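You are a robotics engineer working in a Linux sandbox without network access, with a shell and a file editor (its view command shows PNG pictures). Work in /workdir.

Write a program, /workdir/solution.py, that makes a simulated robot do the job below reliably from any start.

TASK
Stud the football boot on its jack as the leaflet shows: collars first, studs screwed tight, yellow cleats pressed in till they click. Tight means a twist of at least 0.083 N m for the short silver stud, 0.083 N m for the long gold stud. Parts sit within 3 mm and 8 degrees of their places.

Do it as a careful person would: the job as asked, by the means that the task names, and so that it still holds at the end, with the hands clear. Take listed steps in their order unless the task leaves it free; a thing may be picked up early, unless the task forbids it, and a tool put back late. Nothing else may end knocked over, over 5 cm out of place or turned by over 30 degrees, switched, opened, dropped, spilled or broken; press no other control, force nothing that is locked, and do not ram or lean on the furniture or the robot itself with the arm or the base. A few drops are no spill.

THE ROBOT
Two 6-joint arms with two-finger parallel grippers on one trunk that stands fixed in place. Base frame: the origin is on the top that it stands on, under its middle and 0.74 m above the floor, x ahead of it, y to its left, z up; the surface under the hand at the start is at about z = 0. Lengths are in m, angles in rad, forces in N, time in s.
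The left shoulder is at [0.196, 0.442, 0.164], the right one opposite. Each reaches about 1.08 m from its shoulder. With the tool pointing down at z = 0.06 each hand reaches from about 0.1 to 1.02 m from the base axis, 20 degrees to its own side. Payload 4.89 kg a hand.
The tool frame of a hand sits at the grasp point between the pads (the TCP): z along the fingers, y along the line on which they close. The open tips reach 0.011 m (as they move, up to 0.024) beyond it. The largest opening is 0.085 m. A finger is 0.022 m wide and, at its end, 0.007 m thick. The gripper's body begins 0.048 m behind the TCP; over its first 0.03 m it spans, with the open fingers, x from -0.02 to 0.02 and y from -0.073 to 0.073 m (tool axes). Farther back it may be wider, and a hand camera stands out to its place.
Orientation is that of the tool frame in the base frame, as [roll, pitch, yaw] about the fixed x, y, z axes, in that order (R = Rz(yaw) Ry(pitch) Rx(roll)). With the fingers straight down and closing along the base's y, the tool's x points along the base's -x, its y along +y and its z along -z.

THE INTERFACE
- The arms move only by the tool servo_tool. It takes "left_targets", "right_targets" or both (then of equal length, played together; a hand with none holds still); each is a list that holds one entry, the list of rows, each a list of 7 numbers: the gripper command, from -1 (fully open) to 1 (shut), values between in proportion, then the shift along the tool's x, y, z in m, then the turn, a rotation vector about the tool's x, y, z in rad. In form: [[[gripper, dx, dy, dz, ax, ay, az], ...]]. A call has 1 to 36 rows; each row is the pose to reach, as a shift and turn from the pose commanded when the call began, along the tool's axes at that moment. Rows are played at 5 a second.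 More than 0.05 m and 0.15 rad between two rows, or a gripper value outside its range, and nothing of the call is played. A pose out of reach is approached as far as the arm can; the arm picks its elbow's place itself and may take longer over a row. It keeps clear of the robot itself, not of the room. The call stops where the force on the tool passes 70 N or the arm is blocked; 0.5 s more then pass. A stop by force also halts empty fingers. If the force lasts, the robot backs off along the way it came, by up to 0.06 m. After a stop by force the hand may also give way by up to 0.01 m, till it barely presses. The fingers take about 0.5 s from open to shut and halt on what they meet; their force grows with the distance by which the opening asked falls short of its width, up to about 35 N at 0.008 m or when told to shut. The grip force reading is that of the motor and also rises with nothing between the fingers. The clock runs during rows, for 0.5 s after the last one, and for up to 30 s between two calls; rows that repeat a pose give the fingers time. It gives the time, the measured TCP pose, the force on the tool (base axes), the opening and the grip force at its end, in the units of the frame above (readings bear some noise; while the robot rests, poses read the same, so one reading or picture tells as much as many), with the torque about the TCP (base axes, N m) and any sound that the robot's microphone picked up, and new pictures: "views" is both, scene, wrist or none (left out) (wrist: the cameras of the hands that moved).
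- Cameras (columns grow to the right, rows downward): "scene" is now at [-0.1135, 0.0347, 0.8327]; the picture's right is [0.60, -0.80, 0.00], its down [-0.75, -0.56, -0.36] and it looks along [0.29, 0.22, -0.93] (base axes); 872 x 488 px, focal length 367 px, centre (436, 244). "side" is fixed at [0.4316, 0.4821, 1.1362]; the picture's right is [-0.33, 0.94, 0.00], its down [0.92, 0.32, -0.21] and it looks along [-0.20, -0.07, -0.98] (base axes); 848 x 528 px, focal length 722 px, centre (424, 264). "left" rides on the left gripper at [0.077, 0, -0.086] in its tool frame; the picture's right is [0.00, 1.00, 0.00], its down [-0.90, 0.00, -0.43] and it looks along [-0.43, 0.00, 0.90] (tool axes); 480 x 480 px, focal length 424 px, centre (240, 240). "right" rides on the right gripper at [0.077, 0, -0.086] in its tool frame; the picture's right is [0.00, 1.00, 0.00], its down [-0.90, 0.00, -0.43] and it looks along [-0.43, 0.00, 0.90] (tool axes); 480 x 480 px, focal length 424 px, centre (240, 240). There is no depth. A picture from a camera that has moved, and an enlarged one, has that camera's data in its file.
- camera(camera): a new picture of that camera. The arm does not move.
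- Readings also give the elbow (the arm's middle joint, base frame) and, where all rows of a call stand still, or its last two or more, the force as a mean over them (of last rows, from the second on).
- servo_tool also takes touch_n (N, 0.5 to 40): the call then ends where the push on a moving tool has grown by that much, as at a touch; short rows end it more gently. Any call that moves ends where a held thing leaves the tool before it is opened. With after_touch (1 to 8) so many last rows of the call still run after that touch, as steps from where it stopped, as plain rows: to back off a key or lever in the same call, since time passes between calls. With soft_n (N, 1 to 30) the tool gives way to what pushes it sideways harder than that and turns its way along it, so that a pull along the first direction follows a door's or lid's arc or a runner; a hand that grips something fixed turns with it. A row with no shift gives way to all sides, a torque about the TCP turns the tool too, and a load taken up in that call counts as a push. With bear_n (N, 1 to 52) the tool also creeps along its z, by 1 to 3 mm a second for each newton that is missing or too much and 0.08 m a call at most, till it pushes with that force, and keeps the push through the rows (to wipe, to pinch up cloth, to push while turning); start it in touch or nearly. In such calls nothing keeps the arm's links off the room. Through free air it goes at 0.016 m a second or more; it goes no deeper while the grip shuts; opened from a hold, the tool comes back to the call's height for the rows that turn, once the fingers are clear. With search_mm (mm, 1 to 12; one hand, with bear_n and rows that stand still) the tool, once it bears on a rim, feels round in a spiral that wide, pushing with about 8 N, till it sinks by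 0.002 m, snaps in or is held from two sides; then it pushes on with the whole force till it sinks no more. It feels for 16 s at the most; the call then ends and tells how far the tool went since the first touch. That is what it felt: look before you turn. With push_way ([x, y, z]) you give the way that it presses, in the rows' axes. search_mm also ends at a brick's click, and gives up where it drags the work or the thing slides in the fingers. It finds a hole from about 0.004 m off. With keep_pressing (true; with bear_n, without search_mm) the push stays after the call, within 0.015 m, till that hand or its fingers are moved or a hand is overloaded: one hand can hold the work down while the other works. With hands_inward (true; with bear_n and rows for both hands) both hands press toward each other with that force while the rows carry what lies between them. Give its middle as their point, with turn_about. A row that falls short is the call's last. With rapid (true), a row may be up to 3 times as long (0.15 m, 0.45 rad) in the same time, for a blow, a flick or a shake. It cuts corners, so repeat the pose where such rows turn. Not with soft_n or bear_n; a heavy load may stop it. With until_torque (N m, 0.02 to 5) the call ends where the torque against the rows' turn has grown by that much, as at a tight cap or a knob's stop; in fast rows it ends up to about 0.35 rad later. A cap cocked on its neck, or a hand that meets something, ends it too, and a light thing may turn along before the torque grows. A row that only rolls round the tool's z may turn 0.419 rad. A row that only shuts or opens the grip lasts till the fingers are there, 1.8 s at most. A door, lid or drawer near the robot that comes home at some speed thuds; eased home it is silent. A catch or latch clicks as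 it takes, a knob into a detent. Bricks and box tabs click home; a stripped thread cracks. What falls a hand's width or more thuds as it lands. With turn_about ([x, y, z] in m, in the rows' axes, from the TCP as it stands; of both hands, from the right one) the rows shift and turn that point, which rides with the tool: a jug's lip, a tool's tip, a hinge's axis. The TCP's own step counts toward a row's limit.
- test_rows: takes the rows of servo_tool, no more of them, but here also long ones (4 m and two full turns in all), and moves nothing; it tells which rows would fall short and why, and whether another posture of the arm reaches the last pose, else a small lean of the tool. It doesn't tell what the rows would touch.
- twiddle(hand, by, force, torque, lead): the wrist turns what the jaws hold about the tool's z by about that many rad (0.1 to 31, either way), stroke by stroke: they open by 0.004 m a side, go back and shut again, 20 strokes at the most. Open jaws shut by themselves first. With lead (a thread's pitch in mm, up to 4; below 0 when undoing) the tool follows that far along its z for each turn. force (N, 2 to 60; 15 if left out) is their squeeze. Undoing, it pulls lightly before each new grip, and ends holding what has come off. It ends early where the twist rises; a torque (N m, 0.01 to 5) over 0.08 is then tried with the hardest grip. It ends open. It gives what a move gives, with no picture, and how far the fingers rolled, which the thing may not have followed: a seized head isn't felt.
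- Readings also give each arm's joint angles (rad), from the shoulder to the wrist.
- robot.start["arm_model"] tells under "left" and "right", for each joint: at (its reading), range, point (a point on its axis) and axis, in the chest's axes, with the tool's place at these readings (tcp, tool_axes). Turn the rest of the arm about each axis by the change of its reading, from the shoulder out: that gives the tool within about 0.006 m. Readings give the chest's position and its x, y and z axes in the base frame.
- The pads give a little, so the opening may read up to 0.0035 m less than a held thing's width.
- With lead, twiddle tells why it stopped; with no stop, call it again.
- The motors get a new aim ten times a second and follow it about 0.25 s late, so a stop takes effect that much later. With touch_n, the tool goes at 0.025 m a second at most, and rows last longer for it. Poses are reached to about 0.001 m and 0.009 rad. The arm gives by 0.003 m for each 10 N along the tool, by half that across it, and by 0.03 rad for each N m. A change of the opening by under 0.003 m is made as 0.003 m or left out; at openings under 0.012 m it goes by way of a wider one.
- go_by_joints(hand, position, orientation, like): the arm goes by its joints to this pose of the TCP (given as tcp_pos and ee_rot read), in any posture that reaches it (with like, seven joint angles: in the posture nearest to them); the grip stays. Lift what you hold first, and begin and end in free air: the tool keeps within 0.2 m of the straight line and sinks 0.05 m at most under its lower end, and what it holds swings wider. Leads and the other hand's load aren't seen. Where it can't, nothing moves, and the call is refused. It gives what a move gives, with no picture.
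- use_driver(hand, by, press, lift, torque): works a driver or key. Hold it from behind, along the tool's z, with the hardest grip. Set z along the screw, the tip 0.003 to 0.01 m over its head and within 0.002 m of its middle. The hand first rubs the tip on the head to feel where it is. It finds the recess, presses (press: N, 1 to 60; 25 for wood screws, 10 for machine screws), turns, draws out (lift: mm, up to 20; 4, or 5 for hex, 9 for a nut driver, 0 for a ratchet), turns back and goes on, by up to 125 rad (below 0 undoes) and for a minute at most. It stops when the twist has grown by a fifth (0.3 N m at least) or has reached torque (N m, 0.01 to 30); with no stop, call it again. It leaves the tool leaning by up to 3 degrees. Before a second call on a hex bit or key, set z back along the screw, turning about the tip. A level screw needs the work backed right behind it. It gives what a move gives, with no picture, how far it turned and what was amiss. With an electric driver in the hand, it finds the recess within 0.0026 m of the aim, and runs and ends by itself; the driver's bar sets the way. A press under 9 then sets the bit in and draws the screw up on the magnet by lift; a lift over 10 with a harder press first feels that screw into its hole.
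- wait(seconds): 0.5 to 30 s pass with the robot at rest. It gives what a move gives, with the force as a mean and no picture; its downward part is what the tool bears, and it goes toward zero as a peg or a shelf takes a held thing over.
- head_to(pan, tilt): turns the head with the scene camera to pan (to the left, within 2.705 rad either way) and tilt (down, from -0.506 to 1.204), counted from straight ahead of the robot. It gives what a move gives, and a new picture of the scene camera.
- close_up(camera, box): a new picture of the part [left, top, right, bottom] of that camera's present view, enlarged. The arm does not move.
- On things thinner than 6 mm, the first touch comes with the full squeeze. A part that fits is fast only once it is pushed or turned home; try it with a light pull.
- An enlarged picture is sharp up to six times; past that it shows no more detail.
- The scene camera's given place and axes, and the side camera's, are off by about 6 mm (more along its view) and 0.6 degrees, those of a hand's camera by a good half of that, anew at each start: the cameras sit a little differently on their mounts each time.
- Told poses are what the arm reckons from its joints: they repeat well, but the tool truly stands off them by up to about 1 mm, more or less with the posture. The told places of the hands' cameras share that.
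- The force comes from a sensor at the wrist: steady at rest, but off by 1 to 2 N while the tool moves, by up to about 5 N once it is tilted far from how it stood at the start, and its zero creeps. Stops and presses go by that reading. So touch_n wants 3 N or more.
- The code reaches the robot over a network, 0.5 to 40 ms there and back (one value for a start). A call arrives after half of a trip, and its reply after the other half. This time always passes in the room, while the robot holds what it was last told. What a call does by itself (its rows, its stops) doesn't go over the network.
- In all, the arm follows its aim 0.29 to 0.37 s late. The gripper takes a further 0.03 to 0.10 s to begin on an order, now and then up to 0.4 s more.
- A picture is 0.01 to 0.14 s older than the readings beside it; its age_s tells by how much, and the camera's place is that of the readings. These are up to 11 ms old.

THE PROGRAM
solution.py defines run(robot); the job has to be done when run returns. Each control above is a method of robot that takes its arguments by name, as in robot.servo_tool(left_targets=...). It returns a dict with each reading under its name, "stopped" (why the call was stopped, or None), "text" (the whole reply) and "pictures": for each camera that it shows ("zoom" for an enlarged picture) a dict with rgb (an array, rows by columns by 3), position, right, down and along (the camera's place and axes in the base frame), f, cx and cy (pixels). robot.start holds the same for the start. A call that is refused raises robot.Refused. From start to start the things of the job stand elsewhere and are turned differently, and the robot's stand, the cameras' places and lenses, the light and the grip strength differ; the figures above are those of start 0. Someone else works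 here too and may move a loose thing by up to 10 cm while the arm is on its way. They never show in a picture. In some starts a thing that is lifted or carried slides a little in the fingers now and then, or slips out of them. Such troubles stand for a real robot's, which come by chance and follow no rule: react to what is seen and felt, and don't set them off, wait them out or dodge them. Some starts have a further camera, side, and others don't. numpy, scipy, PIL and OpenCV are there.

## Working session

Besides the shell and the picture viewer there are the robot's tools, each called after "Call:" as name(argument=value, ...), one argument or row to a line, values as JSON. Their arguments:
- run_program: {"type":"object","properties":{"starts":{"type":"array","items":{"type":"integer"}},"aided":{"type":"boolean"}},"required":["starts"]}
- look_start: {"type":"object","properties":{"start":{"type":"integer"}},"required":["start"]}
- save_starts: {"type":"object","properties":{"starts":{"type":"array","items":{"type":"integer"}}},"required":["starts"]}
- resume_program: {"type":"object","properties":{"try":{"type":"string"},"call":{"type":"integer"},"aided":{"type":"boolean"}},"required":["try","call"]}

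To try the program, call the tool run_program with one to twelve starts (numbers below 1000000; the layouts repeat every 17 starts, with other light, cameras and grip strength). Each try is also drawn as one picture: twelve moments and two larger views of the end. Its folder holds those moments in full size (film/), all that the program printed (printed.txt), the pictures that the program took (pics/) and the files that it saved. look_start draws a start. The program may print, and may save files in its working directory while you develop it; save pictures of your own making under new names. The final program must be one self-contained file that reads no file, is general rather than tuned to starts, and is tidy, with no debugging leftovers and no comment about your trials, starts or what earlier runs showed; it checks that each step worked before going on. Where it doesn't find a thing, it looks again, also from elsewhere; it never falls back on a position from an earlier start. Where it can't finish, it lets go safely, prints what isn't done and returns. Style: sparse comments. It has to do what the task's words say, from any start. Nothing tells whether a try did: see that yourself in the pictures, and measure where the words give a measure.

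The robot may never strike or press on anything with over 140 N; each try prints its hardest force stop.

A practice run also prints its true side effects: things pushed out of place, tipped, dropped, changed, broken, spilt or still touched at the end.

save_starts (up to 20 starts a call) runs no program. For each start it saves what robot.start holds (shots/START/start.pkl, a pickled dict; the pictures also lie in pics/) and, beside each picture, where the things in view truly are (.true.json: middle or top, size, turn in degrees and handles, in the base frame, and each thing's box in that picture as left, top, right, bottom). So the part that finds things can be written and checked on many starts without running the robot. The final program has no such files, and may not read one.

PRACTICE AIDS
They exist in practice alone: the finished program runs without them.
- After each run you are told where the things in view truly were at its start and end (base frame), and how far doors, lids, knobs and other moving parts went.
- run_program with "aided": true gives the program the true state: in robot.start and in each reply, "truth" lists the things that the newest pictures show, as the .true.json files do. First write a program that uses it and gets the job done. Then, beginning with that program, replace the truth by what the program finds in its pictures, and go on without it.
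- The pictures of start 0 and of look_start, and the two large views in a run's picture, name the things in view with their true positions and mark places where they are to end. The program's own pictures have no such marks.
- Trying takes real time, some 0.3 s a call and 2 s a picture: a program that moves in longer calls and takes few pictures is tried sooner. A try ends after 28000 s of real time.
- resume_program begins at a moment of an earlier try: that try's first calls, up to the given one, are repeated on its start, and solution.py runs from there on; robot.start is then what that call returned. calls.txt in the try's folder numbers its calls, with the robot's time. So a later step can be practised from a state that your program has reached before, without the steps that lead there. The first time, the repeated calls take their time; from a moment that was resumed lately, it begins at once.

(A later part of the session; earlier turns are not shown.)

```bash
cd /workdir; cat runs/022_start4/notes.txt | head -250; echo ------; cat runs/022_start4/printed.txt | head -80
```

```text
522 recheck short s [81.,25.,-3.,3.,89.] [0.3,-0.7,0.] 0.51
526 pick left cost 3.13 tilt -0.41 w 12.99 12.80 [-0.3,0.2,0.5]
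529 hold 0.80 [0.3,-0.1,0.2] [1.,0.9,1.1] 12.80
529 seat 0.97 [-0.2,0.1,-0.1]
529 recheck red col [92.,32.,48.,48.,79.] [0.4,-0.8,0.] 6.07
529 rolls -175.00 155.00
540 zero [40.,30.,30.,30.,30.,40.,40.,30.,30.,30.]
541 down7 z [0.,-0.4,6.9] F [-0.4,0.3,0.6] T -3 w 12.80 a -0.00 None
542 down6 z [0.1,-0.4,6.] F [-0.6,0.2,0.5] T -3 w 12.80 a -0.00 None
543 down5 z [-0.2,-0.1,4.7] F [-0.6,1.3,-0.5] T -13 w 12.80 a -0.00 None
544 down4 z [-0.2,-0.1,4.6] F [-1.1,0.8,2.9] T -3 w 12.80 a -0.00 None
545 down3 z [-0.2,-0.1,4.6] F [-1.6,1.1,4.7] T -3 w 12.80 a -0.00 None
546 down2 z [-0.2,-0.1,4.5] F [-1.9,1.7,7.2] T -13 w 12.80 a -0.00 None
547 pull z [0.2,-0.,7.8] F [-0.4,0.2,-0.4] T -13 w 12.80 a -0.00 None
548 down z [0.,-0.2,4.7] F [-0.6,0.6,6.2] T -13 w 12.80 a -0.00 None
549 rolled z [0.2,0.2,2.6] F [0.8,-0.1,0.6] T 6 w 12.80 a 0.30 None
550 pull z [0.2,0.2,7.6] F [-0.4,0.5,-0.1] T -23 w 12.80 a 0.30 None
552 rolled z [0.4,0.2,2.8] F [3.4,-0.3,0.3] T 6 w 12.80 a 0.91 None
553 pull z [0.4,0.2,2.9] F [6.1,-2.9,-11.9] T -13 w 12.80 a 0.91 None
555 rolled z [0.6,0.1,2.6] F [2.7,-0.3,0.8] T 6 w 12.80 a 1.51 None
556 pull z [0.5,0.1,2.7] F [5.8,-2.2,-11.7] T -3 w 12.80 a 1.51 None
558 ease z [0.6,0.1,2.7] F [3.7,-0.9,-4.2] T -3 w 12.80 a 1.51 None
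563 clasp z [0.2,-0.9,0.2] F [2.3,1.2,0.2] T -23 w 12.80 a -2.69 None
565 stroke z [0.5,-0.4,-0.5] F [3.6,-0.1,-3.9] T -3 w 12.80 a 2.71 None
570 clasp z [0.3,-0.4,0.3] F [2.2,0.7,-0.2] T -13 w 12.80 a -2.52 None
572 stroke z [0.3,-0.3,-0.2] F [0.,-0.2,-0.1] T -13 w 12.80 a 2.70 None
577 clasp z [0.5,-0.4,0.2] F [1.5,0.7,0.] T -23 w 12.80 a -2.53 None
579 stroke z [0.2,-0.4,-0.2] F [0.5,-0.4,-3.4] T -13 w 12.80 a 2.71 None
584 clasp z [0.3,-0.2,1.1] F [0.1,-0.4,-0.5] T -3 w 12.80 a -2.53 None
586 stroke z [0.2,-0.4,0.5] F [-0.6,0.4,0.] T -23 w 12.80 a 2.71 None
591 clasp z [0.3,-0.3,1.] F [0.4,-0.1,-0.1] T -13 w 12.80 a -2.53 None
593 stroke z [0.3,-0.4,0.3] F [-1.2,0.3,-0.2] T -13 w 12.80 a 2.71 None
598 clasp z [0.4,-0.3,0.7] F [0.7,0.1,0.1] T -3 w 12.80 a -2.53 None
600 stroke z [0.3,-0.4,0.] F [0.,-0.7,-0.1] T -13 w 12.80 a 2.71 None
605 clasp z [0.4,-0.3,0.4] F [0.1,0.6,-0.4] T -13 w 12.80 a -2.53 None
607 stroke z [0.4,-0.5,0.] F [-0.4,1.1,0.3] T -103 w 12.80 a 1.94 stopped in row 7 (le
607 turned 37.54
612 clasp z [0.2,-0.6,-0.3] F [-0.2,0.2,-0.1] T 6 w 12.80 a -2.26 None
613 tight z [0.2,-0.6,-0.3] F [-1.4,-0.8,0.] T 46 w 12.80 a -2.16 None
615     [27.,17.] 12.80
616 tight z [0.2,-0.6,-0.3] F [-0.5,0.2,-0.4] T 76 w 12.80 a -2.06 None
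618     [37.,37.] 12.80
619 tight z [0.2,-0.5,-0.3] F [-0.3,-0.7,-0.2] T 107 w 12.80 a -1.96 None
621     [37.,57.] 12.80
622 tight z [0.2,-0.6,-0.3] F [-0.8,0.2,0.3] T 177 w 13.10 a -1.86 None
624     [77.,67.] 13.10
625 tight z [0.2,-0.5,-0.3] F [-0.9,0.9,0.4] T 167 w 13.10 a -1.76 None
627     [107.,97.] 13.10
628 tight z [0.4,-0.5,-0.3] F [0.5,-0.3,-0.3] T 147 w 13.10 a -1.67 None
630     [117.,137.] 13.10
631 tight z [0.4,-0.5,-0.3] F [-1.,-0.6,0.] T 167 w 13.70 a -1.56 None
633     [77.,67.] 13.70
634 tight z [0.4,-0.4,-0.3] F [0.1,-0.4,-0.3] T 127 w 14.00 a -1.46 None
636     [67.,77.] 14.00
637 tight z [0.4,-0.4,-0.3] F [-0.7,-0.2,-0.1] T 117 w 14.40 a -1.36 None
639     [67.,77.] 14.40
642 recheck short s [86.,26.,-2.,5.,92.] [0.1,-0.1,0.] 23.02
643 align -0.33
646 clasp z [0.4,-0.6,-0.4] F [-0.1,-0.7,0.1] T -3 w 12.80 a -0.64 None
647 undo z [0.4,-0.6,-0.4] F [-1.2,0.1,0.5] T -93 w 13.10 a -0.68 None
648 undo z [0.4,-0.6,-0.4] F [-0.1,-0.3,-0.4] T -103 w 13.10 a -0.73 None
649 undo z [0.4,-0.6,-0.4] F [-0.4,-0.1,-0.2] T -123 w 13.10 a -0.78 None
650 undo z [0.4,-0.6,-0.4] F [-0.3,0.1,0.3] T -133 w 13.10 a -0.84 None
651 undo z [0.4,-0.5,-0.4] F [0.1,-0.8,0.2] T -103 w 13.10 a -0.88 None
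652 undo z [0.5,-0.5,-0.4] F [-0.3,-0.2,0.] T -103 w 13.10 a -0.93 None
653 undo z [0.5,-0.5,-0.4] F [-0.2,-0.3,-0.2] T -143 w 13.10 a -0.98 None
654 undo z [0.5,-0.5,-0.4] F [-0.8,-0.2,0.5] T -83 w 13.10 a -1.04 None
655 undo z [0.5,-0.5,-0.3] F [-0.6,0.3,0.5] T -73 w 13.10 a -1.09 None
656 undo z [0.5,-0.5,-0.3] F [-1.1,0.8,0.] T -83 w 13.10 a -1.13 None
657 undo z [0.4,-0.6,-0.3] F [-1.1,0.6,0.7] T -83 w 13.10 a -1.18 None
658 undo z [0.4,-0.6,-0.3] F [-0.8,-0.1,0.6] T -53 w 13.10 a -1.24 None
659 undo z [0.4,-0.5,-0.3] F [-0.2,-0.3,0.1] T -63 w 13.10 a -1.29 None
660 undo z [0.4,-0.5,-0.3] F [-0.1,0.4,0.4] T -43 w 13.10 a -1.33 None
663 recheck short s [82.,24.,-2.,5.,93.] [0.1,0.3,0.] 22.56
666 resync 1.37
667 recheck short s [80.,25.,-4.,4.,89.] [0.5,0.4,0.] 0.06
671 pick left cost 3.53 tilt 0.57 w 12.99 12.80 [-0.7,-0.3,0.]
674 hold 0.78 [-0.1,0.,-0.] [-0.1,0.7,-0.2] 12.80
674 seat 0.97 [-0.,-0.1,-0.]
674 recheck red col [91.,31.,61.,54.,76.] [0.4,0.4,0.] 5.94
674 rolls -105.00 215.00
679 zero [40.,30.,30.,30.]
680 down2.5 z [0.2,0.4,4.4] F [-2.2,1.2,5.5] T 17 w 12.80 a 0.00 None
681 pull z [0.8,0.3,7.5] F [-0.,-0.2,-0.9] T -2 w 12.80 a 0.00 None
682 down z [0.7,0.4,4.3] F [-0.5,-0.4,4.5] T -2 w 12.80 a 0.00 None
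683 rolled z [0.3,0.5,4.2] F [-1.9,1.5,5.3] T 17 w 12.80 a 0.30 None
684 pull z [0.4,0.5,4.3] F [-2.,-2.,-6.5] T 7 w 12.80 a 0.30 None
686 rolled z [0.4,0.5,4.2] F [-4.3,0.6,4.5] T 7 w 12.80 a 0.90 None
687 pull z [0.5,0.5,4.3] F [-2.2,-1.5,-7.] T -12 w 12.80 a 0.90 None
689 rolled z [0.4,0.5,4.2] F [-4.3,0.8,3.6] T 7 w 12.80 a 1.50 None
690 pull z [0.4,0.5,4.3] F [0.5,-0.8,-8.9] T 7 w 12.80 a 1.50 None
692 ease z [0.4,0.5,4.3] F [-0.,-0.,-0.] T -2 w 12.80 a 1.50 None
697 clasp z [0.5,0.3,-0.1] F [-2.4,-1.,0.1] T 17 w 12.80 a -1.63 None
699 stroke z [0.8,0.4,-0.8] F [-3.3,-0.8,-0.6] T 7 w 12.80 a -2.52 None
704 clasp z [0.6,1.,-0.3] F [-3.5,-1.2,0.1] T -12 w 12.80 a -1.48 None
706 stroke z [0.1,0.3,-0.7] F [-5.7,-0.4,-0.2] T 7 w 12.80 a -2.53 None
711 clasp z [0.8,0.3,-0.6] F [-2.6,-0.8,-0.] T -12 w 12.80 a -1.48 None
713 stroke z [0.5,0.3,-1.2] F [-3.4,-0.6,0.1] T -2 w 12.80 a -2.53 None
718 clasp z [0.6,0.3,-0.8] F [-3.,-0.6,0.3] T -2 w 12.80 a -1.48 None
720 stroke z [0.8,0.1,-1.1] F [-4.,-1.,-0.1] T -2 w 12.80 a -2.53 None
725 clasp z [0.6,0.2,-0.] F [-3.7,-1.,-0.] T -12 w 12.80 a -1.48 None
727 stroke z [0.7,0.4,-0.8] F [-2.8,-0.8,-0.2] T 7 w 12.80 a -2.52 None
732 clasp z [0.7,0.1,-0.6] F [-2.6,-0.8,-0.1] T -2 w 12.80 a -1.47 None
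734 stroke z [1.,0.5,-1.1] F [-4.,-1.5,-0.3] T -2 w 12.80 a -2.52 None
739 clasp z [0.6,0.2,-0.5] F [-3.6,-0.4,-0.4] T -2 w 12.80 a -1.47 None
741 stroke z [1.1,0.4,-1.] F [1.,1.,-0.3] T -132 w 12.80 a 3.02 stopped in row 7 (le
741 turned 37.58
746 clasp z [0.4,0.2,0.2] F [3.2,-0.4,-0.7] T -22 w 12.80 a -1.17 None
747 tight z [0.5,0.2,0.2] F [-0.,-0.8,-0.4] T 97 w 12.80 a -1.08 None
749     [37.5,37.5] 12.80
750 tight z [0.5,0.3,0.2] F [-0.6,0.6,0.3] T 107 w 12.80 a -0.98 None
752     [37.5,17.5] 12.80
753 tight z [0.5,0.3,0.2] F [0.2,-1.6,-1.1] T 87 w 13.10 a -0.88 None
755     [57.5,27.5] 13.10
756 tight z [0.5,0.3,0.2] F [0.2,-0.6,-0.4] T 127 w 13.10 a -0.78 None
758     [57.5,67.5] 13.10
759 tight z [0.6,0.4,0.2] F [0.3,-0.2,-0.] T 157 w 13.10 a -0.68 None
761     [87.5,107.5] 13.10
762 tight z [0.6,0.4,0.2] F [-0.1,-0.2,-0.2] T 157 w 13.70 a -0.58 None
764     [77.5,77.5] 13.70
767 recheck short s [85.,27.,-2.,5.,99.] [0.4,0.2,0.] 21.01
768 align -0.12
771 clasp z [0.7,0.2,-0.5] F [-0.1,-0.6,0.5] T -2 w 12.80 a 0.35 None
772 undo z [0.7,0.2,-0.5] F [0.7,-0.8,-0.2] T -132 w 13.10 a 0.31 None
773 undo z [0.6,0.2,-0.5] F [-0.3,-0.2,0.1] T -122 w 13.10 a 0.26 None
774 undo z [0.7,0.2,-0.5] F [-0.6,-0.,0.7] T -122 w 13.10 a 0.21 None
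775 undo z [0.6,0.2,-0.5] F [-0.5,0.2,0.7] T -112 w 13.10 a 0.16 None
776 undo z [0.7,0.2,-0.5] F [-0.3,-0.4,0.2] T -112 w 13.10 a 0.11 None
777 undo z [0.7,0.2,-0.5] F [0.5,-0.4,-0.2] T -142 w 13.10 a 0.06 None
778 undo z [0.7,0.2,-0.4] F [-0.9,-0.1,0.2] T -92 w 13.10 a 0.01 None
779 undo z [0.7,0.2,-0.4] F [0.1,-0.4,-0.2] T -92 w 13.10 a -0.04 None
780 undo z [0.7,0.2,-0.4] F [-0.7,-0.4,-0.2] T -82 w 13.10 a -0.09 None
781 undo z [0.7,0.3,-0.4] F [-0.6,-0.,-0.1] T -92 w 13.10 a -0.14 None
782 undo z [0.7,0.2,-0.4] F [-0.,-0.4,-0.3] T -92 w 13.10 a -0.19 None
783 undo z [0.7,0.3,-0.4] F [-1.3,-0.,1.] T -62 w 13.10 a -0.25 None
784 undo z [0.7,0.2,-0.4] F [-0.1,-0.4,-0.2] T -62 w 13.10 a -0.29 None
785 undo z [0.7,0.3,-0.4] F [0.4,-0.4,0.2] T -52 w 13.10 a -0.35 None
788 recheck short s [81.,23.,-2.,5.,100.] [-0.2,-0.,0.] 21.78
791 recheck short s [82.,26.,-3.,4.,89.] [-0.2,-0.5,0.] 0.21
795 pick left cost 3.28 tilt -0.14 w 12.99 12.80 [-1.3,-0.2,0.1]
798 hold 0.79 [-0.,-0.,-0.] [0.,0.7,0.3] 12.80
798 seat 0.97 [-0.5,-0.1,-0.1]
798 recheck red col [92.,32.,52.,53.,76.] [0.5,-1.2,0.] 7.89
798 rolls -175.00 155.00
803 zero [30.,30.,30.,30.]
804 down2.5 z [-0.2,0.4,5.2] F [-0.4,1.4,6.9] T 0 w 12.80 a -0.01 None
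805 pull z [-0.3,0.3,8.2] F [-0.2,-0.3,-0.2] T 0 w 12.80 a -0.01 None
806 down z [-0.5,0.,5.2] F [-0.2,0.8,5.] T 0 w 12.80 a -0.01 None
807 rolled z [-0.3,0.2,5.1] F [0.1,3.,7.3] T 10 w 12.80 a 0.29 None
808 pull z [-0.3,0.3,5.2] F [4.2,-0.5,-6.6] T -9 w 12.80 a 0.29 None
810 rolled z [-0.2,0.3,5.] F [1.7,1.3,6.9] T 10 w 12.80 a 0.89 None
811 pull z [-0.2,0.3,5.1] F [4.4,-1.,-6.6] T 0 w 12.80 a 0.89 None
813 rolled z [-0.2,0.2,5.] F [1.7,0.9,4.9] T 20 w 12.80 a 1.49 None
814 pull z [-0.2,0.2,5.1] F [4.7,-1.3,-6.5] T -9 w 12.80 a 1.49 None
816 ease z [-0.2,0.2,5.1] F [2.5,0.6,2.7] T 10 w 12.80 a 1.49 None
821 clasp z [-0.1,0.3,1.4] F [2.4,1.2,0.4] T 10 w 12.80 a -2.70 None
823 stroke z [-0.1,0.2,0.4] F [3.7,0.,0.1] T 10 w 12.80 a 2.70 None
828 clasp z [-0.1,0.,1.2] F [3.5,0.5,0.3] T -19 w 12.80 a -2.55 None
830 stroke z [-0.1,0.1,0.8] F [-0.1,0.3,-0.5] T -19 w 12.80 a 1.45 stopped in row 5 (le
830 turned 10.88
831 tight z [-0.1,0.1,0.8] F [-0.1,0.4,0.2] T 0 w 12.80 a 1.56 None
833     [0.,0.] 12.80
834 tight z [-0.1,0.1,0.7] F [-0.1,0.4,-0.3] T -19 w 12.80 a 1.65 None
836     [-10.,-20.] 12.80
837 tight z [-0.1,0.1,0.7] F [0.3,0.8,0.2] T -9 w 12.80 a 1.76 None
839     [-20.,-20.] 12.80
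840 tight z [-0.1,0.1,0.7] F [-0.2,0.2,0.2] T 0 w 12.80 a 1.85 None
842     [-10.,0.] 12.80
843 tight z [-0.1,0.1,0.7] F [-0.4,0.2,-0.1] T 0 w 12.80 a 1.96 None
845     [0.,-10.] 12.80
846 tight z [-0.1,0.1,0.7] F [-0.3,0.4,0.1] T -9 w 12.80 a 2.05 None
848     [-10.,0.] 12.80
849 tight z [-0.1,0.1,0.7] F [-0.4,0.3,0.] T -9 w 12.80 a 2.16 None
851     [-20.,-20.] 12.80
852 tight z [-0.1,0.1,0.7] F [0.2,0.2,-0.5] T -9 w 12.80 a 2.25 None
854     [-20.,-20.] 12.80
855 tight z [0.,0.3,0.6] F [0.3,0.4,-0.4] T 0 w 12.80 a 2.36 None
857     [-10.,-20.] 12.80
860 recheck short s [79.,25.,-2.,5.,89.] [-1.8,0.2,0.] 15.32
861 align 0.02
867 clasp z [0.,0.,1.2] F [0.1,1.,0.3] T 10 w 12.80 a -2.86 None
868 fast z [-0.3,0.1,0.9] F [-0.2,1.1,-0.2] T 0 w 12.80 a -0.76 None
869 rest z [-0.3,0.1,0.9] F [-0.3,1.1,-0.3] T -9 w 12.80 a -0.76 None
872 recheck short s [72.,21.,-2.,4.,98.] [3.5,-0.,0.] 0.58
873 align -0.01
875 clasp z [0.3,0.1,1.6] F [-0.6,0.5,0.1] T 0 w 12.80 a -0.77 None
876 undo z [0.3,0.1,1.7] F [-0.5,-0.1,0.4] T -9 w 12.80 a -0.83 None
877 undo z [0.3,0.1,1.7] F [-0.5,0.8,0.6] T -9 w 12.80 a -0.87 None
878 undo z [0.3,0.1,1.7] F [-0.,0.7,0.1] T -19 w 12.80 a -0.92 None
879 undo z [0.3,0.2,1.7] F [-0.2,0.2,0.1] T -9 w 12.80 a -0.98 None
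880 undo z [0.3,0.2,1.7] F [-0.,0.4,0.] T -9 w 12.80 a -1.02 None
881 undo z [0.3,0.2,1.7] F [-0.,0.2,0.3] T -9 w 12.80 a -1.07 None
882 undo z [0.3,0.2,1.7] F [-0.3,0.4,0.2] T -9 w 12.80 a -1.13 None
883 undo z [0.3,0.2,1.7] F [-0.3,0.6,0.2] T -9 w 12.80 a -1.17 None
884 undo z [0.3,0.3,1.7] F [-0.6,0.1,0.5] T -9 w 12.80 a -1.22 None
885 undo z [0.3,0.3,1.7] F [-0.1,0.3,0.1] T -9 w 12.80 a -1.27 None
886 undo z [0.3,0.3,1.7] F [-0.4,0.7,0.6] T -9 w 12.80 a -1.32 None
887 undo z [0.3,0.3,1.7] F [-0.5,0.8,0.5] T -9 w 12.80 a -1.37 None
888 undo z [0.3,0.3,1.7] F [-0.,0.4,0.2] T -9 w 12.80 a -1.42 None
889 undo z [0.2,0.3,1.7] F [-0.4,0.5,0.] T -9 w 12.80 a -1.47 None
892 recheck short s [76.,22.,-2.,4.,95.] [-0.5,1.1,0.] 19.87
------
```

```bash
cd /workdir; cat x_e1.py; wc -l lib/*.py x_*.py; cat mk.py
```

```text
  124 lib/a_geom.py
  248 lib/b_view.py
   81 lib/c_parts.py
  188 lib/d_space.py
   47 lib/e_fixtures.py
  151 lib/f_hand.py
  145 lib/g_survey.py
  113 lib/h_bench.py
   77 lib/i_plans.py
  148 lib/j_moves.py
  190 lib/k_carry.py
   10 lib/l_fit.py
    4 lib/m_job.py
   34 lib/x_boot.py
   54 lib/x_dev.py
   84 lib/x_e1.py
   54 lib/x_hand0.py
   46 lib/x_mast.py
   28 lib/x_s2.py
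   96 lib/x_s3.py
   27 lib/x_survey.py
   16 lib/x_t1.py
 1965 total
import sys,glob,types
def lib(*names):
    src=''.join(open(f).read() for f in sorted(glob.glob('/workdir/lib/[a-w]_*.py')) if not names or f.split('/')[-1][0] in names)
    return src
if __name__=='__main__':
    src=lib()+''.join(open('/workdir/lib/'+f).read() for f in sys.argv[1:])
    open('/workdir/solution.py','w').write(src); compile(src,'s','exec'); print(len(src.split('\n')),'lines')cat: x_e1.py: No such file or directory
wc: 'x_*.py': No such file or directory
```

```bash
cd /workdir/lib; cat a_geom.py b_view.py c_parts.py
```

```text
"""Studs a football boot: collars, studs screwed tight, cleats pressed in."""
import itertools
from collections import namedtuple

import cv2
import numpy as np
from scipy import fft, ndimage
from scipy.spatial import ConvexHull, cKDTree
from scipy.spatial.transform import Rotation

MM = 0.001
DEG = np.pi / 180
X, Y, Z = np.eye(3)
norm = np.linalg.norm


class Trouble(Exception):
    pass


# ---------------------------------------------------------------- geometry

def turn(vector):
    return Rotation.from_rotvec(np.array(vector, float)).as_matrix()


def turn_of(R):
    return Rotation.from_matrix(R).as_rotvec()


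def unit(v):
    return v / norm(v, axis=-1, keepdims=True)


def pose(p=(0, 0, 0), R=np.eye(3)):
    T = np.eye(4)
    T[:3, :3], T[:3, 3] = R, p
    return T


def inverse(T):
    return pose(-T[:3, :3].T @ T[:3, 3], T[:3, :3].T)


def apply(T, points):
    return points @ T[:3, :3].T + T[:3, 3]


def shifted(T, v):
    return pose(T[:3, 3] + v, T[:3, :3])


def between(A, B, t):
    w = turn_of(A[:3, :3].T @ B[:3, :3])
    return pose(A[:3, 3] + t * (B[:3, 3] - A[:3, 3]), A[:3, :3] @ turn(t * w))


def gap(A, B):
    """Distance and angle between two poses."""
    cosine = ((A * B)[..., :3, :3].sum((-2, -1)) - 1) / 2
    return norm((A - B)[..., :3, 3], axis=-1), np.arccos(np.clip(cosine, -1, 1))


def down(yaw=0.0, tilt=0.0):
    """Tool pointing down; a positive tilt raises the side with the camera."""
    return turn(yaw * Z) @ np.diag([-1.0, 1, -1]) @ turn(tilt * Y)


# -------------------------------------------------------------- kinematics

SHOULDER = np.array([0.06, -0.42, 0.164])
UPPER, FORE, SIDE, WRIST, TOOL = 0.425, 0.392, 0.134, 0.1, 0.242
JOINT_LOW = np.array([-2.9, -1.6, 0.25, -1.1, 0.35, -3.0])
JOINT_HIGH = np.array([2.9, 1.9, 2.77, 4.7, 2.8, 3.0])
MIRROR = {'right': np.ones(4), 'left': np.array([1.0, -1, 1, 1])}


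def mirrored(name, T):
    return T * np.outer(MIRROR[name], MIRROR[name])


def forward(name, q):
    """Tool poses and the chain of joint centres for joint angles (n, 6)."""
    a0, a1, a2, a3, a4, a5 = q.T[:, :, None]
    out = np.cos(a0) * X + np.sin(a0) * Y
    side = np.cross(Z, out)

    def along(a):
        return np.sin(a) * out + np.cos(a) * Z

    elbow = SHOULDER + UPPER * along(a1)
    first = elbow + FORE * along(a1 + a2)
    v = along(a1 + a2 - a3 + np.pi / 2)
    second = first + SIDE * side
    third = second + WRIST * v
    z = np.sin(a4) * along(a1 + a2 - a3 + np.pi) + np.cos(a4) * side
    x = -v * np.cos(a5) - np.cross(z, v) * np.sin(a5)
    T = np.tile(np.eye(4), (len(q), 1, 1))
    T[:, :3] = np.stack([x, np.cross(z, x), z, third + TOOL * z], 2)
    chain = [SHOULDER + 0.136 * side, elbow + 0.136 * side, elbow, first, second, third, third + 0.1 * z]
    return mirrored(name, T), np.stack(chain, 1) * MIRROR[name][:3]


def joints(name, T):
    """Joint angles for tool poses (n, 4, 4), elbow up; NaN where out of reach."""
    T = mirrored(name, np.asarray(T))
    x, z = T[:, :3, 0], T[:, :3, 2]
    third = T[:, :3, 3] - TOOL * z - SHOULDER
    with np.errstate(invalid='ignore'):
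        a0 = np.arctan2(third[:, 1], third[:, 0]) - np.arcsin(SIDE / norm(third[:, :2], axis=1))
        out = np.cos(a0)[:, None] * X + np.sin(a0)[:, None] * Y
        a4 = np.arccos((z * np.cross(Z, out)).sum(1))
        pitch = np.arctan2((z * out).sum(1), z[:, 2]) % (2 * np.pi) - np.pi / 2
        v = np.sin(pitch)[:, None] * out + np.cos(pitch)[:, None] * Z
        s, t = ((third - WRIST * v) * out).sum(1), (third - WRIST * v)[:, 2]
        a2 = np.arccos((s * s + t * t - UPPER ** 2 - FORE ** 2) / (2 * UPPER * FORE))
    a1 = np.arctan2(s, t) - np.arctan2(FORE * np.sin(a2), UPPER + FORE * np.cos(a2))
    a5 = np.arctan2(-(x * np.cross(z, v)).sum(1), -(x * v).sum(1))
    return np.stack([a0, a1, a2, a1 + a2 - pitch + np.pi / 2, a4, a5], 1)


def joint_room(q):
    """Distance to the nearest joint limit; negative where out of reach."""
    return np.nan_to_num(np.minimum(q - JOINT_LOW, JOINT_HIGH - q).min(1), nan=-1.0)


# ---------------------------------------------------------------- pictures

class View:
    """A picture, the pose of its camera (x right, y down, z along) and the blocks that hide things from it."""

    def __init__(self, rgb, T, f, centre, screens=()):
        self.rgb, self.T, self.f, self.centre, self.screens = rgb, T, f, np.array(centre, float), list(screens)
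        self.eye = T[:3, 3]
        self._slopes = None

    def depth(self, points):
        return (points - self.eye) @ self.T[:3, 2]

    def project(self, points):
        local = (points - self.eye) @ self.T[:3, :3]
        return self.centre + self.f * local[..., :2] / np.maximum(local[..., 2:], MM)

    def ray(self, uv):
        flat = (np.asarray(uv, float) - self.centre) / self.f
        return flat @ self.T[:3, :2].T + self.T[:3, 2]

    def on_level(self, uv, z):
        ray = self.ray(uv)
        return self.eye + ray * (z - self.eye[2]) / ray[..., 2:]

    def sees(self, points, border=2, screens=()):
        uv = self.project(points)
        seen = ((uv >= border) & (uv < np.array(self.rgb.shape[1::-1]) - 1 - border)).all(-1)
        for block in (*self.screens, *screens):
            if seen.any():
                seen[seen] = ~block.hides(points[seen], self.eye)
        return seen

    def colours(self, points):
        return sample(self.rgb, self.project(points)).astype(float)

    def around(self, point, radius, pixel):
        """The part of the picture round a point, rescaled to so many metres a pixel there."""
        f = self.depth(point) / pixel
        k, half = f / self.f, int(radius / pixel)
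        shift = half - k * self.project(point)
        rgb = cv2.GaussianBlur(self.rgb, (0, 0), 0.4 / k) if k < 0.9 else self.rgb
        rgb = cv2.warpAffine(rgb, np.c_[k * np.eye(2), shift], (2 * half, 2 * half),
                             flags=cv2.INTER_CUBIC, borderMode=cv2.BORDER_REPLICATE)
        return View(rgb, self.T, f, k * self.centre + shift, self.screens)

    def slopes(self):
        if self._slopes is None:
            self._slopes = gradients(self.rgb)
        return self._slopes


def tones(rgb, blur=1.0):
    """Log brightness, redness and yellowness."""
    mix = np.float32([[0.3, 0.5, 0.2], [0.7, -0.7, 0], [0.3, 0.3, -0.6]])
    return np.log(cv2.GaussianBlur(rgb.astype(np.float32), (0, 0), blur) + 20) @ mix.T


def gradients(rgb):
    image = tones(rgb)
    return [cv2.Sobel(image, -1, *d, scale=1 / 8) for d in ((1, 0), (0, 1))]


def sample(image, uv):
    uv = np.asarray(uv, np.float32)
    grid = uv.reshape(-1, uv.shape[-2] if uv.ndim > 2 else 1, 2)
    values = cv2.remap(image, grid, None, cv2.INTER_LINEAR, borderMode=cv2.BORDER_REPLICATE)
    return values.reshape(uv.shape[:-1] + image.shape[2:])


def edge_strength(across, along, signed):
    """0 to 1: how clearly the gradients show an edge that runs the expected way."""
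    a, b = (across ** 2).sum(-1), (along ** 2).sum(-1)
    size = np.sqrt(a) * (a / (a + 3 * b + 1e-9))
    if signed:
        size = size * (across[..., 0] > 0)
    return size / (size + 0.015)


# ------------------------------------------------------------------ shapes

def ring(radius, z, n=24):
    a = np.arange(n) * 2 * np.pi / n
    return np.c_[radius * np.cos(a), radius * np.sin(a), np.full(n, z)]


def oblong(length, width, z):
    return np.array([(i * length / 2, j * width / 2, z) for i, j in ((1, 1), (-1, 1), (-1, -1), (1, -1))])


def dots(a, b, step):
    n = max(1, round(norm(b - a) / step))
    return [np.r_[a + (b - a) * (i + 0.5) / n, unit(b - a)] for i in range(n)]


class Outline:
    """Lines (corners in mm) seen from above; a signed one is darker on its left."""

    def __init__(self, lines, step=0.7, signed=True, closed=True):
        rows = np.array([d for line in lines for a, b in zip(line, [*line[1:], *line[:closed]])
                         for d in dots(np.array(a, float), np.array(b, float), step)])
        self.points, self.tangents, self.signed = rows[:, :3] * MM, rows[:, 3:], signed

    def edges(self, eye):
        return self.points, self.tangents


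class Solid:
    """A union of convex pieces (corners in mm), with further rims drawn on its faces."""
    signed = False

    def __init__(self, pieces, rims=(), step=0.7):
        hulls = [ConvexHull(np.vstack(piece)) for piece in pieces]
        self.planes = [np.unique(h.equations.round(5), axis=0) * [1, 1, 1, MM] for h in hulls]
        self.corners = np.vstack([h.points[h.vertices] for h in hulls]) * MM
        rows = []
        for hull in hulls:
            for i, j in zip(np.repeat(range(hull.nsimplex), 3), hull.neighbors.ravel()):
                n, m = hull.equations[[i, j], :3]
                if i < j and n @ m < 0.9999:
                    a, b = hull.points[np.intersect1d(*hull.simplices[[i, j]])]
                    rows += [np.r_[d, n, m, n @ m < 0.92] for d in dots(a, b, step)]
        for rim, n in rims:
            rows += [np.r_[d, n, n, 1] for a, b in zip(rim, np.roll(rim, 1, 0)) for d in dots(a, b, step)]
        rows = np.array(rows)
        self.points, self.tangents = rows[:, :3] * MM, rows[:, 3:6]
        self.normals, self.sharp = rows[:, 6:12].reshape(-1, 2, 3), rows[:, 12] > 0

    def hides(self, points, eye):
        hidden = np.zeros(len(points), bool)
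        for planes in self.planes:
            start = points @ planes[:, :3].T + planes[:, 3] + 0.05 * MM
            rate = (eye - points) @ planes[:, :3].T + 1e-12
            t = -start / rate
            hidden |= np.where(rate < 0, t, 0).max(1).clip(0) < np.where(rate > 0, t, 1).min(1)
        return hidden

    def edges(self, eye):
        facing = (np.einsum('nkc,nc->nk', self.normals, eye - self.points) > 0).sum(1)
        chosen = np.flatnonzero((facing == 1) | (facing == 2) & self.sharp)
        chosen = chosen[~self.hides(self.points[chosen], eye)]
        return self.points[chosen], self.tangents[chosen]


def drawn(shape, T, view):
    """The shape's visible edge points: in space, in the picture, their normals there and weights."""
    points, tangents = shape.edges(apply(inverse(T), view.eye))
    points, tangents = apply(T, points), tangents @ T[:3, :3].T
    uv = view.project(points)
    run = view.project(points + MM * tangents) - uv
    seen = view.sees(points)
    normal = unit(run[seen] + 1e-9) @ np.array([[0, 1], [-1, 0]])
    return points[seen], uv[seen], normal, norm(run[seen], axis=1) * view.depth(points[seen]) / view.f / MM


def profile(view, uv, normal, offsets, signed):
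    spots = uv[:, None] + offsets[:, None] * normal[:, None]
    du, dv = (sample(s, spots) for s in view.slopes())
    nu, nv = normal.T[:, :, None, None]
    return edge_strength(du * nu + dv * nv, dv * nu - du * nv, signed)


def match(shape, T, view):
    """0 to 1: how much of the shape's outline the picture shows at this pose."""
    _, uv, normal, weight = drawn(shape, T, view)
    if len(uv) < 8:
        return 0.0
    return np.average(profile(view, uv, normal, np.array([-0.5, 0.5]), shape.signed).max(1), weights=weight)


def evidence(shape, T, view):
    """Like match, but counts for more the longer the outline that it explains."""
    return (match(shape, T, view) - 0.4) * drawn(shape, T, view)[3].sum()


def refine(sights, T, spread, axes=np.eye(3), reaches=(4, 3, 2, 2)):
    """Moves a pose till the edges of each (shape, view) lie on those in the picture.

    spread: how far the pose may be off, along and about the given axes."""
    spread, moved = np.maximum(spread, 1e-9), np.zeros(6)
    for reach in reaches:
        offsets, rows = np.arange(-reach, reach + 0.1, 0.5), []
        for shape, view in sights:
            points, uv, normal, weight = drawn(shape, T, view)
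            if len(uv) < 4:
                continue
            strength = profile(view, uv, normal, offsets, shape.signed)
            k = (strength * (1 - 0.25 * (offsets / reach) ** 2))[:, 1:-1].argmax(1) + 1
            raw = strength / (1 - strength)
            low, peak, high = (raw[np.arange(len(k)), k + d] for d in (-1, 0, 1))
            found = offsets[k] + np.clip(0.25 * (high - low) / np.maximum(2 * peak - low - high, 1e-6), -0.5, 0.5)
            pull = np.c_[normal, -(normal * (uv - view.centre)).sum(1) / view.f] @ view.T[:3, :3].T @ axes
            pull *= view.f / view.depth(points)[:, None]
            rows.append(np.c_[pull, np.cross((points - T[:3, 3]) @ axes, pull), found,
                              weight * (peak / (1 + peak)) ** 2])
        if not rows:
            break
        rows = np.vstack(rows)
        J, found, step = rows[:, :6] * spread, rows[:, 6], np.zeros(6)
        for _ in range(4):
            weight = rows[:, 7] / (1 + ((found - J @ step) / (0.3 * reach)) ** 2)
            step = np.linalg.solve(J.T * weight @ J + np.eye(6), J.T * weight @ found - moved)
        moved += step
        step = step * spread
        T = pose(T[:3, 3] + axes @ step[:3], turn(axes @ step[3:]) @ T[:3, :3])
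    return T


def search(shape, poses, view, reach, keep=3):
    """Tries each pose at all shifts of up to reach pixels; gives the best as (score, pose, pixel shift)."""
    du, dv = view.slopes()
    ways = 24 if shape.signed else 12
    maps = []
    for a in np.arange(ways) * np.pi / 12:
        c, s = np.float32([np.cos(a), np.sin(a)])
        strength = edge_strength(du * c + dv * s, dv * c - du * s, shape.signed)
        maps.append(np.pad(cv2.GaussianBlur(strength, (0, 0), 0.8), reach))
    windows = np.lib.stride_tricks.sliding_window_view(np.array(maps), (2 * reach + 1,) * 2, (1, 2))
    results = []
    for T in poses:
        _, uv, normal, weight = drawn(shape, T, view)
        if len(uv) < 8:
            continue
        way = np.rint(np.arctan2(normal[:, 1], normal[:, 0]) * 12 / np.pi).astype(int) % ways
        u, v = np.rint(uv).astype(int).T
        score = np.tensordot(np.float32(weight), windows[way, v, u], 1) - 0.25 * weight.sum()
        best = np.unravel_index(score.argmax(), score.shape)
        results.append((float(score[best]), T, np.array(best[::-1]) - reach))
    return sorted(results, key=lambda r: -r[0])[:keep]


def slid(T, view, shift):
    """The pose moved on its level so that it shifts by so many pixels in the picture."""
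    return pose(view.on_level(view.project(T[:3, 3]) + shift, T[2, 3]), T[:3, :3])


def locate(shape, poses, view, reach, spread):
    """The best fit within reach of any of these poses, as (match, pose)."""
    near = view.around(poses[0][:3, 3], 0.024 + reach, 0.3 * MM)
    fits = [refine([(shape, near)], slid(T, near, shift), spread, reaches=(3, 2, 6, 4, 3, 2))
            for _, T, shift in search(shape, poses, near, int(reach / (0.3 * MM)))]
    if not fits:
        return 0.0, poses[0]
    T = max(fits, key=lambda fit: evidence(shape, fit, near))
    T = refine([(shape, view.around(T[:3, 3], 0.024, 0.15 * MM))], T, np.multiply(spread, 0.5), reaches=(3, 2, 2))
    return match(shape, T, near), T


# ------------------------------------------------------------------- parts
# Each part's frame has z up as it sits on the boot, and its origin on the face it sits on.

class Kind:
    """rests: its attitudes on a flat top; stages: the leans by which it is turned the right way up;
    jaws: the lines on which it is held true; core: the stretch of its axis for the pads to cover;
    depth: how far it reaches into or over its seat."""

    def __init__(self, name, count, shape, rests, stages, jaws, core, depth):
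        self.name, self.count, self.shape, self.core, self.depth = name, count, shape, np.array(core) * MM, depth * MM
        self.stages = [turn(lean * DEG * X) for lean in stages]
        self.rests = [turn(yaw * DEG * Z) @ turn(tilt * DEG) for tilt, step in rests for yaw in range(0, 360, step)]
        self.jaws = ring(1, 0, jaws)
        self.spread = [2 * MM, 2 * MM, 0, *[0.2 * (len(stages) > 1)] * 2, 0.1]
        self.middle = (shape.corners.min(0) + shape.corners.max(0)) / 2

    def laid(self, R, point):
        """Its pose in this attitude on a top, with its middle over the point."""
        return pose(point - R @ self.middle * [1, 1, 0] - (self.shape.corners @ R[2]).min() * Z, R)


def stud(name, count, length, core):
    shape = Solid([[ring(7.5, 0, 6), ring(7.5, length, 6)],
                   [ring(6.2, length), ring(5.4, length + 2.3), ring(1.9, length + 3.4)],
                   [ring(2.3, 0, 16), ring(2.3, -9.1, 16), ring(1.5, -10.6, 16)]])
    return Kind(name, count, shape, [(90 * X, 8), (180 * X, 70)], [90], 12, core, 10.6)


SILVER = stud('short silver stud', 4, 8, (5.5, 7.5))
GOLD = stud('long gold stud', 2, 13, (8, 12))
CLEAT = Kind('yellow cleat', 2, Solid([[oblong(20, 8.5, 0), oblong(19.4, 7.4, 8), oblong(14, 3, 12)],
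                                       [oblong(12, 3.8, 0), oblong(12, 3.8, -3.9), oblong(9.6, 2.1, -5.7)]]),
             [(90 * X, 8), (90 * Y, 10)], [], 4, (7, 8), 5.7)
COLLAR = Kind('red collar', 6, Solid([[ring(9.8, 0), ring(8.15, 7)]], rims=[(ring(5, 7), Z), (ring(5, 0), -Z)]),
              [(0 * X, 360), (180 * X, 360), (30 * X, 20), (103 * X, 12)], [30, 103], 24, (4.5, 7), 4.1)
KINDS, STUDS = (COLLAR, SILVER, GOLD, CLEAT), (SILVER, GOLD)


class Part:
    def __init__(self, kind, T, seat=None):
        self.kind, self.T, self.seat = kind, T, seat

    def middle(self):
        return apply(self.T, self.kind.middle)

    def stages(self):
        return [R for R in self.kind.stages if R[2, 2] > self.T[2, 2] + 0.3]

    def block(self):
        return Block(self.kind.shape.corners, self.T)

    def shows(self, view):
        """Whether a picture has the part's outline and colour at its pose."""
        view, shape, centre = view.around(self.middle(), 0.02, 0.3 * MM), self.kind.shape, apply(self.T, 4 * MM * Z)
        points = shape.edges(apply(inverse(self.T), view.eye))[0]
        points = apply(self.T, points[points[:, 2] > -0.1 * MM])
        seen = view.sees(points)
        if seen.mean() < 0.5:
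            return False
        colours = sample(tones(view.rgb), view.project(centre + 0.75 * (points[seen] - centre)))
        red, yellow = np.median(colours[:, 1]), np.quantile(colours[:, 2], 0.8)
        least, coloured = {COLLAR: (0.72, red > 0.15), CLEAT: (0.7, yellow > 0.05 and red < 0.22),
                           GOLD: (0.66, yellow > 0.2 and red < 0.25), SILVER: (0.53, yellow < 0.2 and red < 0.12)}[self.kind]
        fit = match(shape, self.T, view)
        beside = np.mean([match(shape, shifted(self.T, step), view) for step in ring(1.5 * MM, 0, 5)])
        self.stat = (fit, fit - beside, red, yellow, seen.mean())  # DEV
        return coloured and fit > max(0.78 if self.T[2, 2] < -0.9 else least, beside + 0.09)

    def threaded(self, view):
        """Whether a picture shows ribs all along the shank, and not beside it."""
        axis = self.T[:3, 2]
        side = unit(np.cross(axis, view.eye - self.T[:3, 3]))
        along, ribs = np.arange(-9, -1.25, 0.1)[:, None] * axis + 2 * np.cross(side, axis), []
        for offset in (0, -5, 5):
            points = self.T[:3, 3] + (along + (offset + np.linspace(-1.2, 1.2, 5))[:, None, None] * side) * MM
            grey = np.log(view.colours(points).mean(-1) + 20)
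            fine = ndimage.gaussian_filter1d(grey, 1) - ndimage.gaussian_filter1d(grey, 4)
            ribs.append(abs(np.diff(fine))[:, :76].reshape(5, 4, 19).mean((0, 2)).min())
        return ribs[0] > 0.006 + 1.3 * min(ribs[1:])
```

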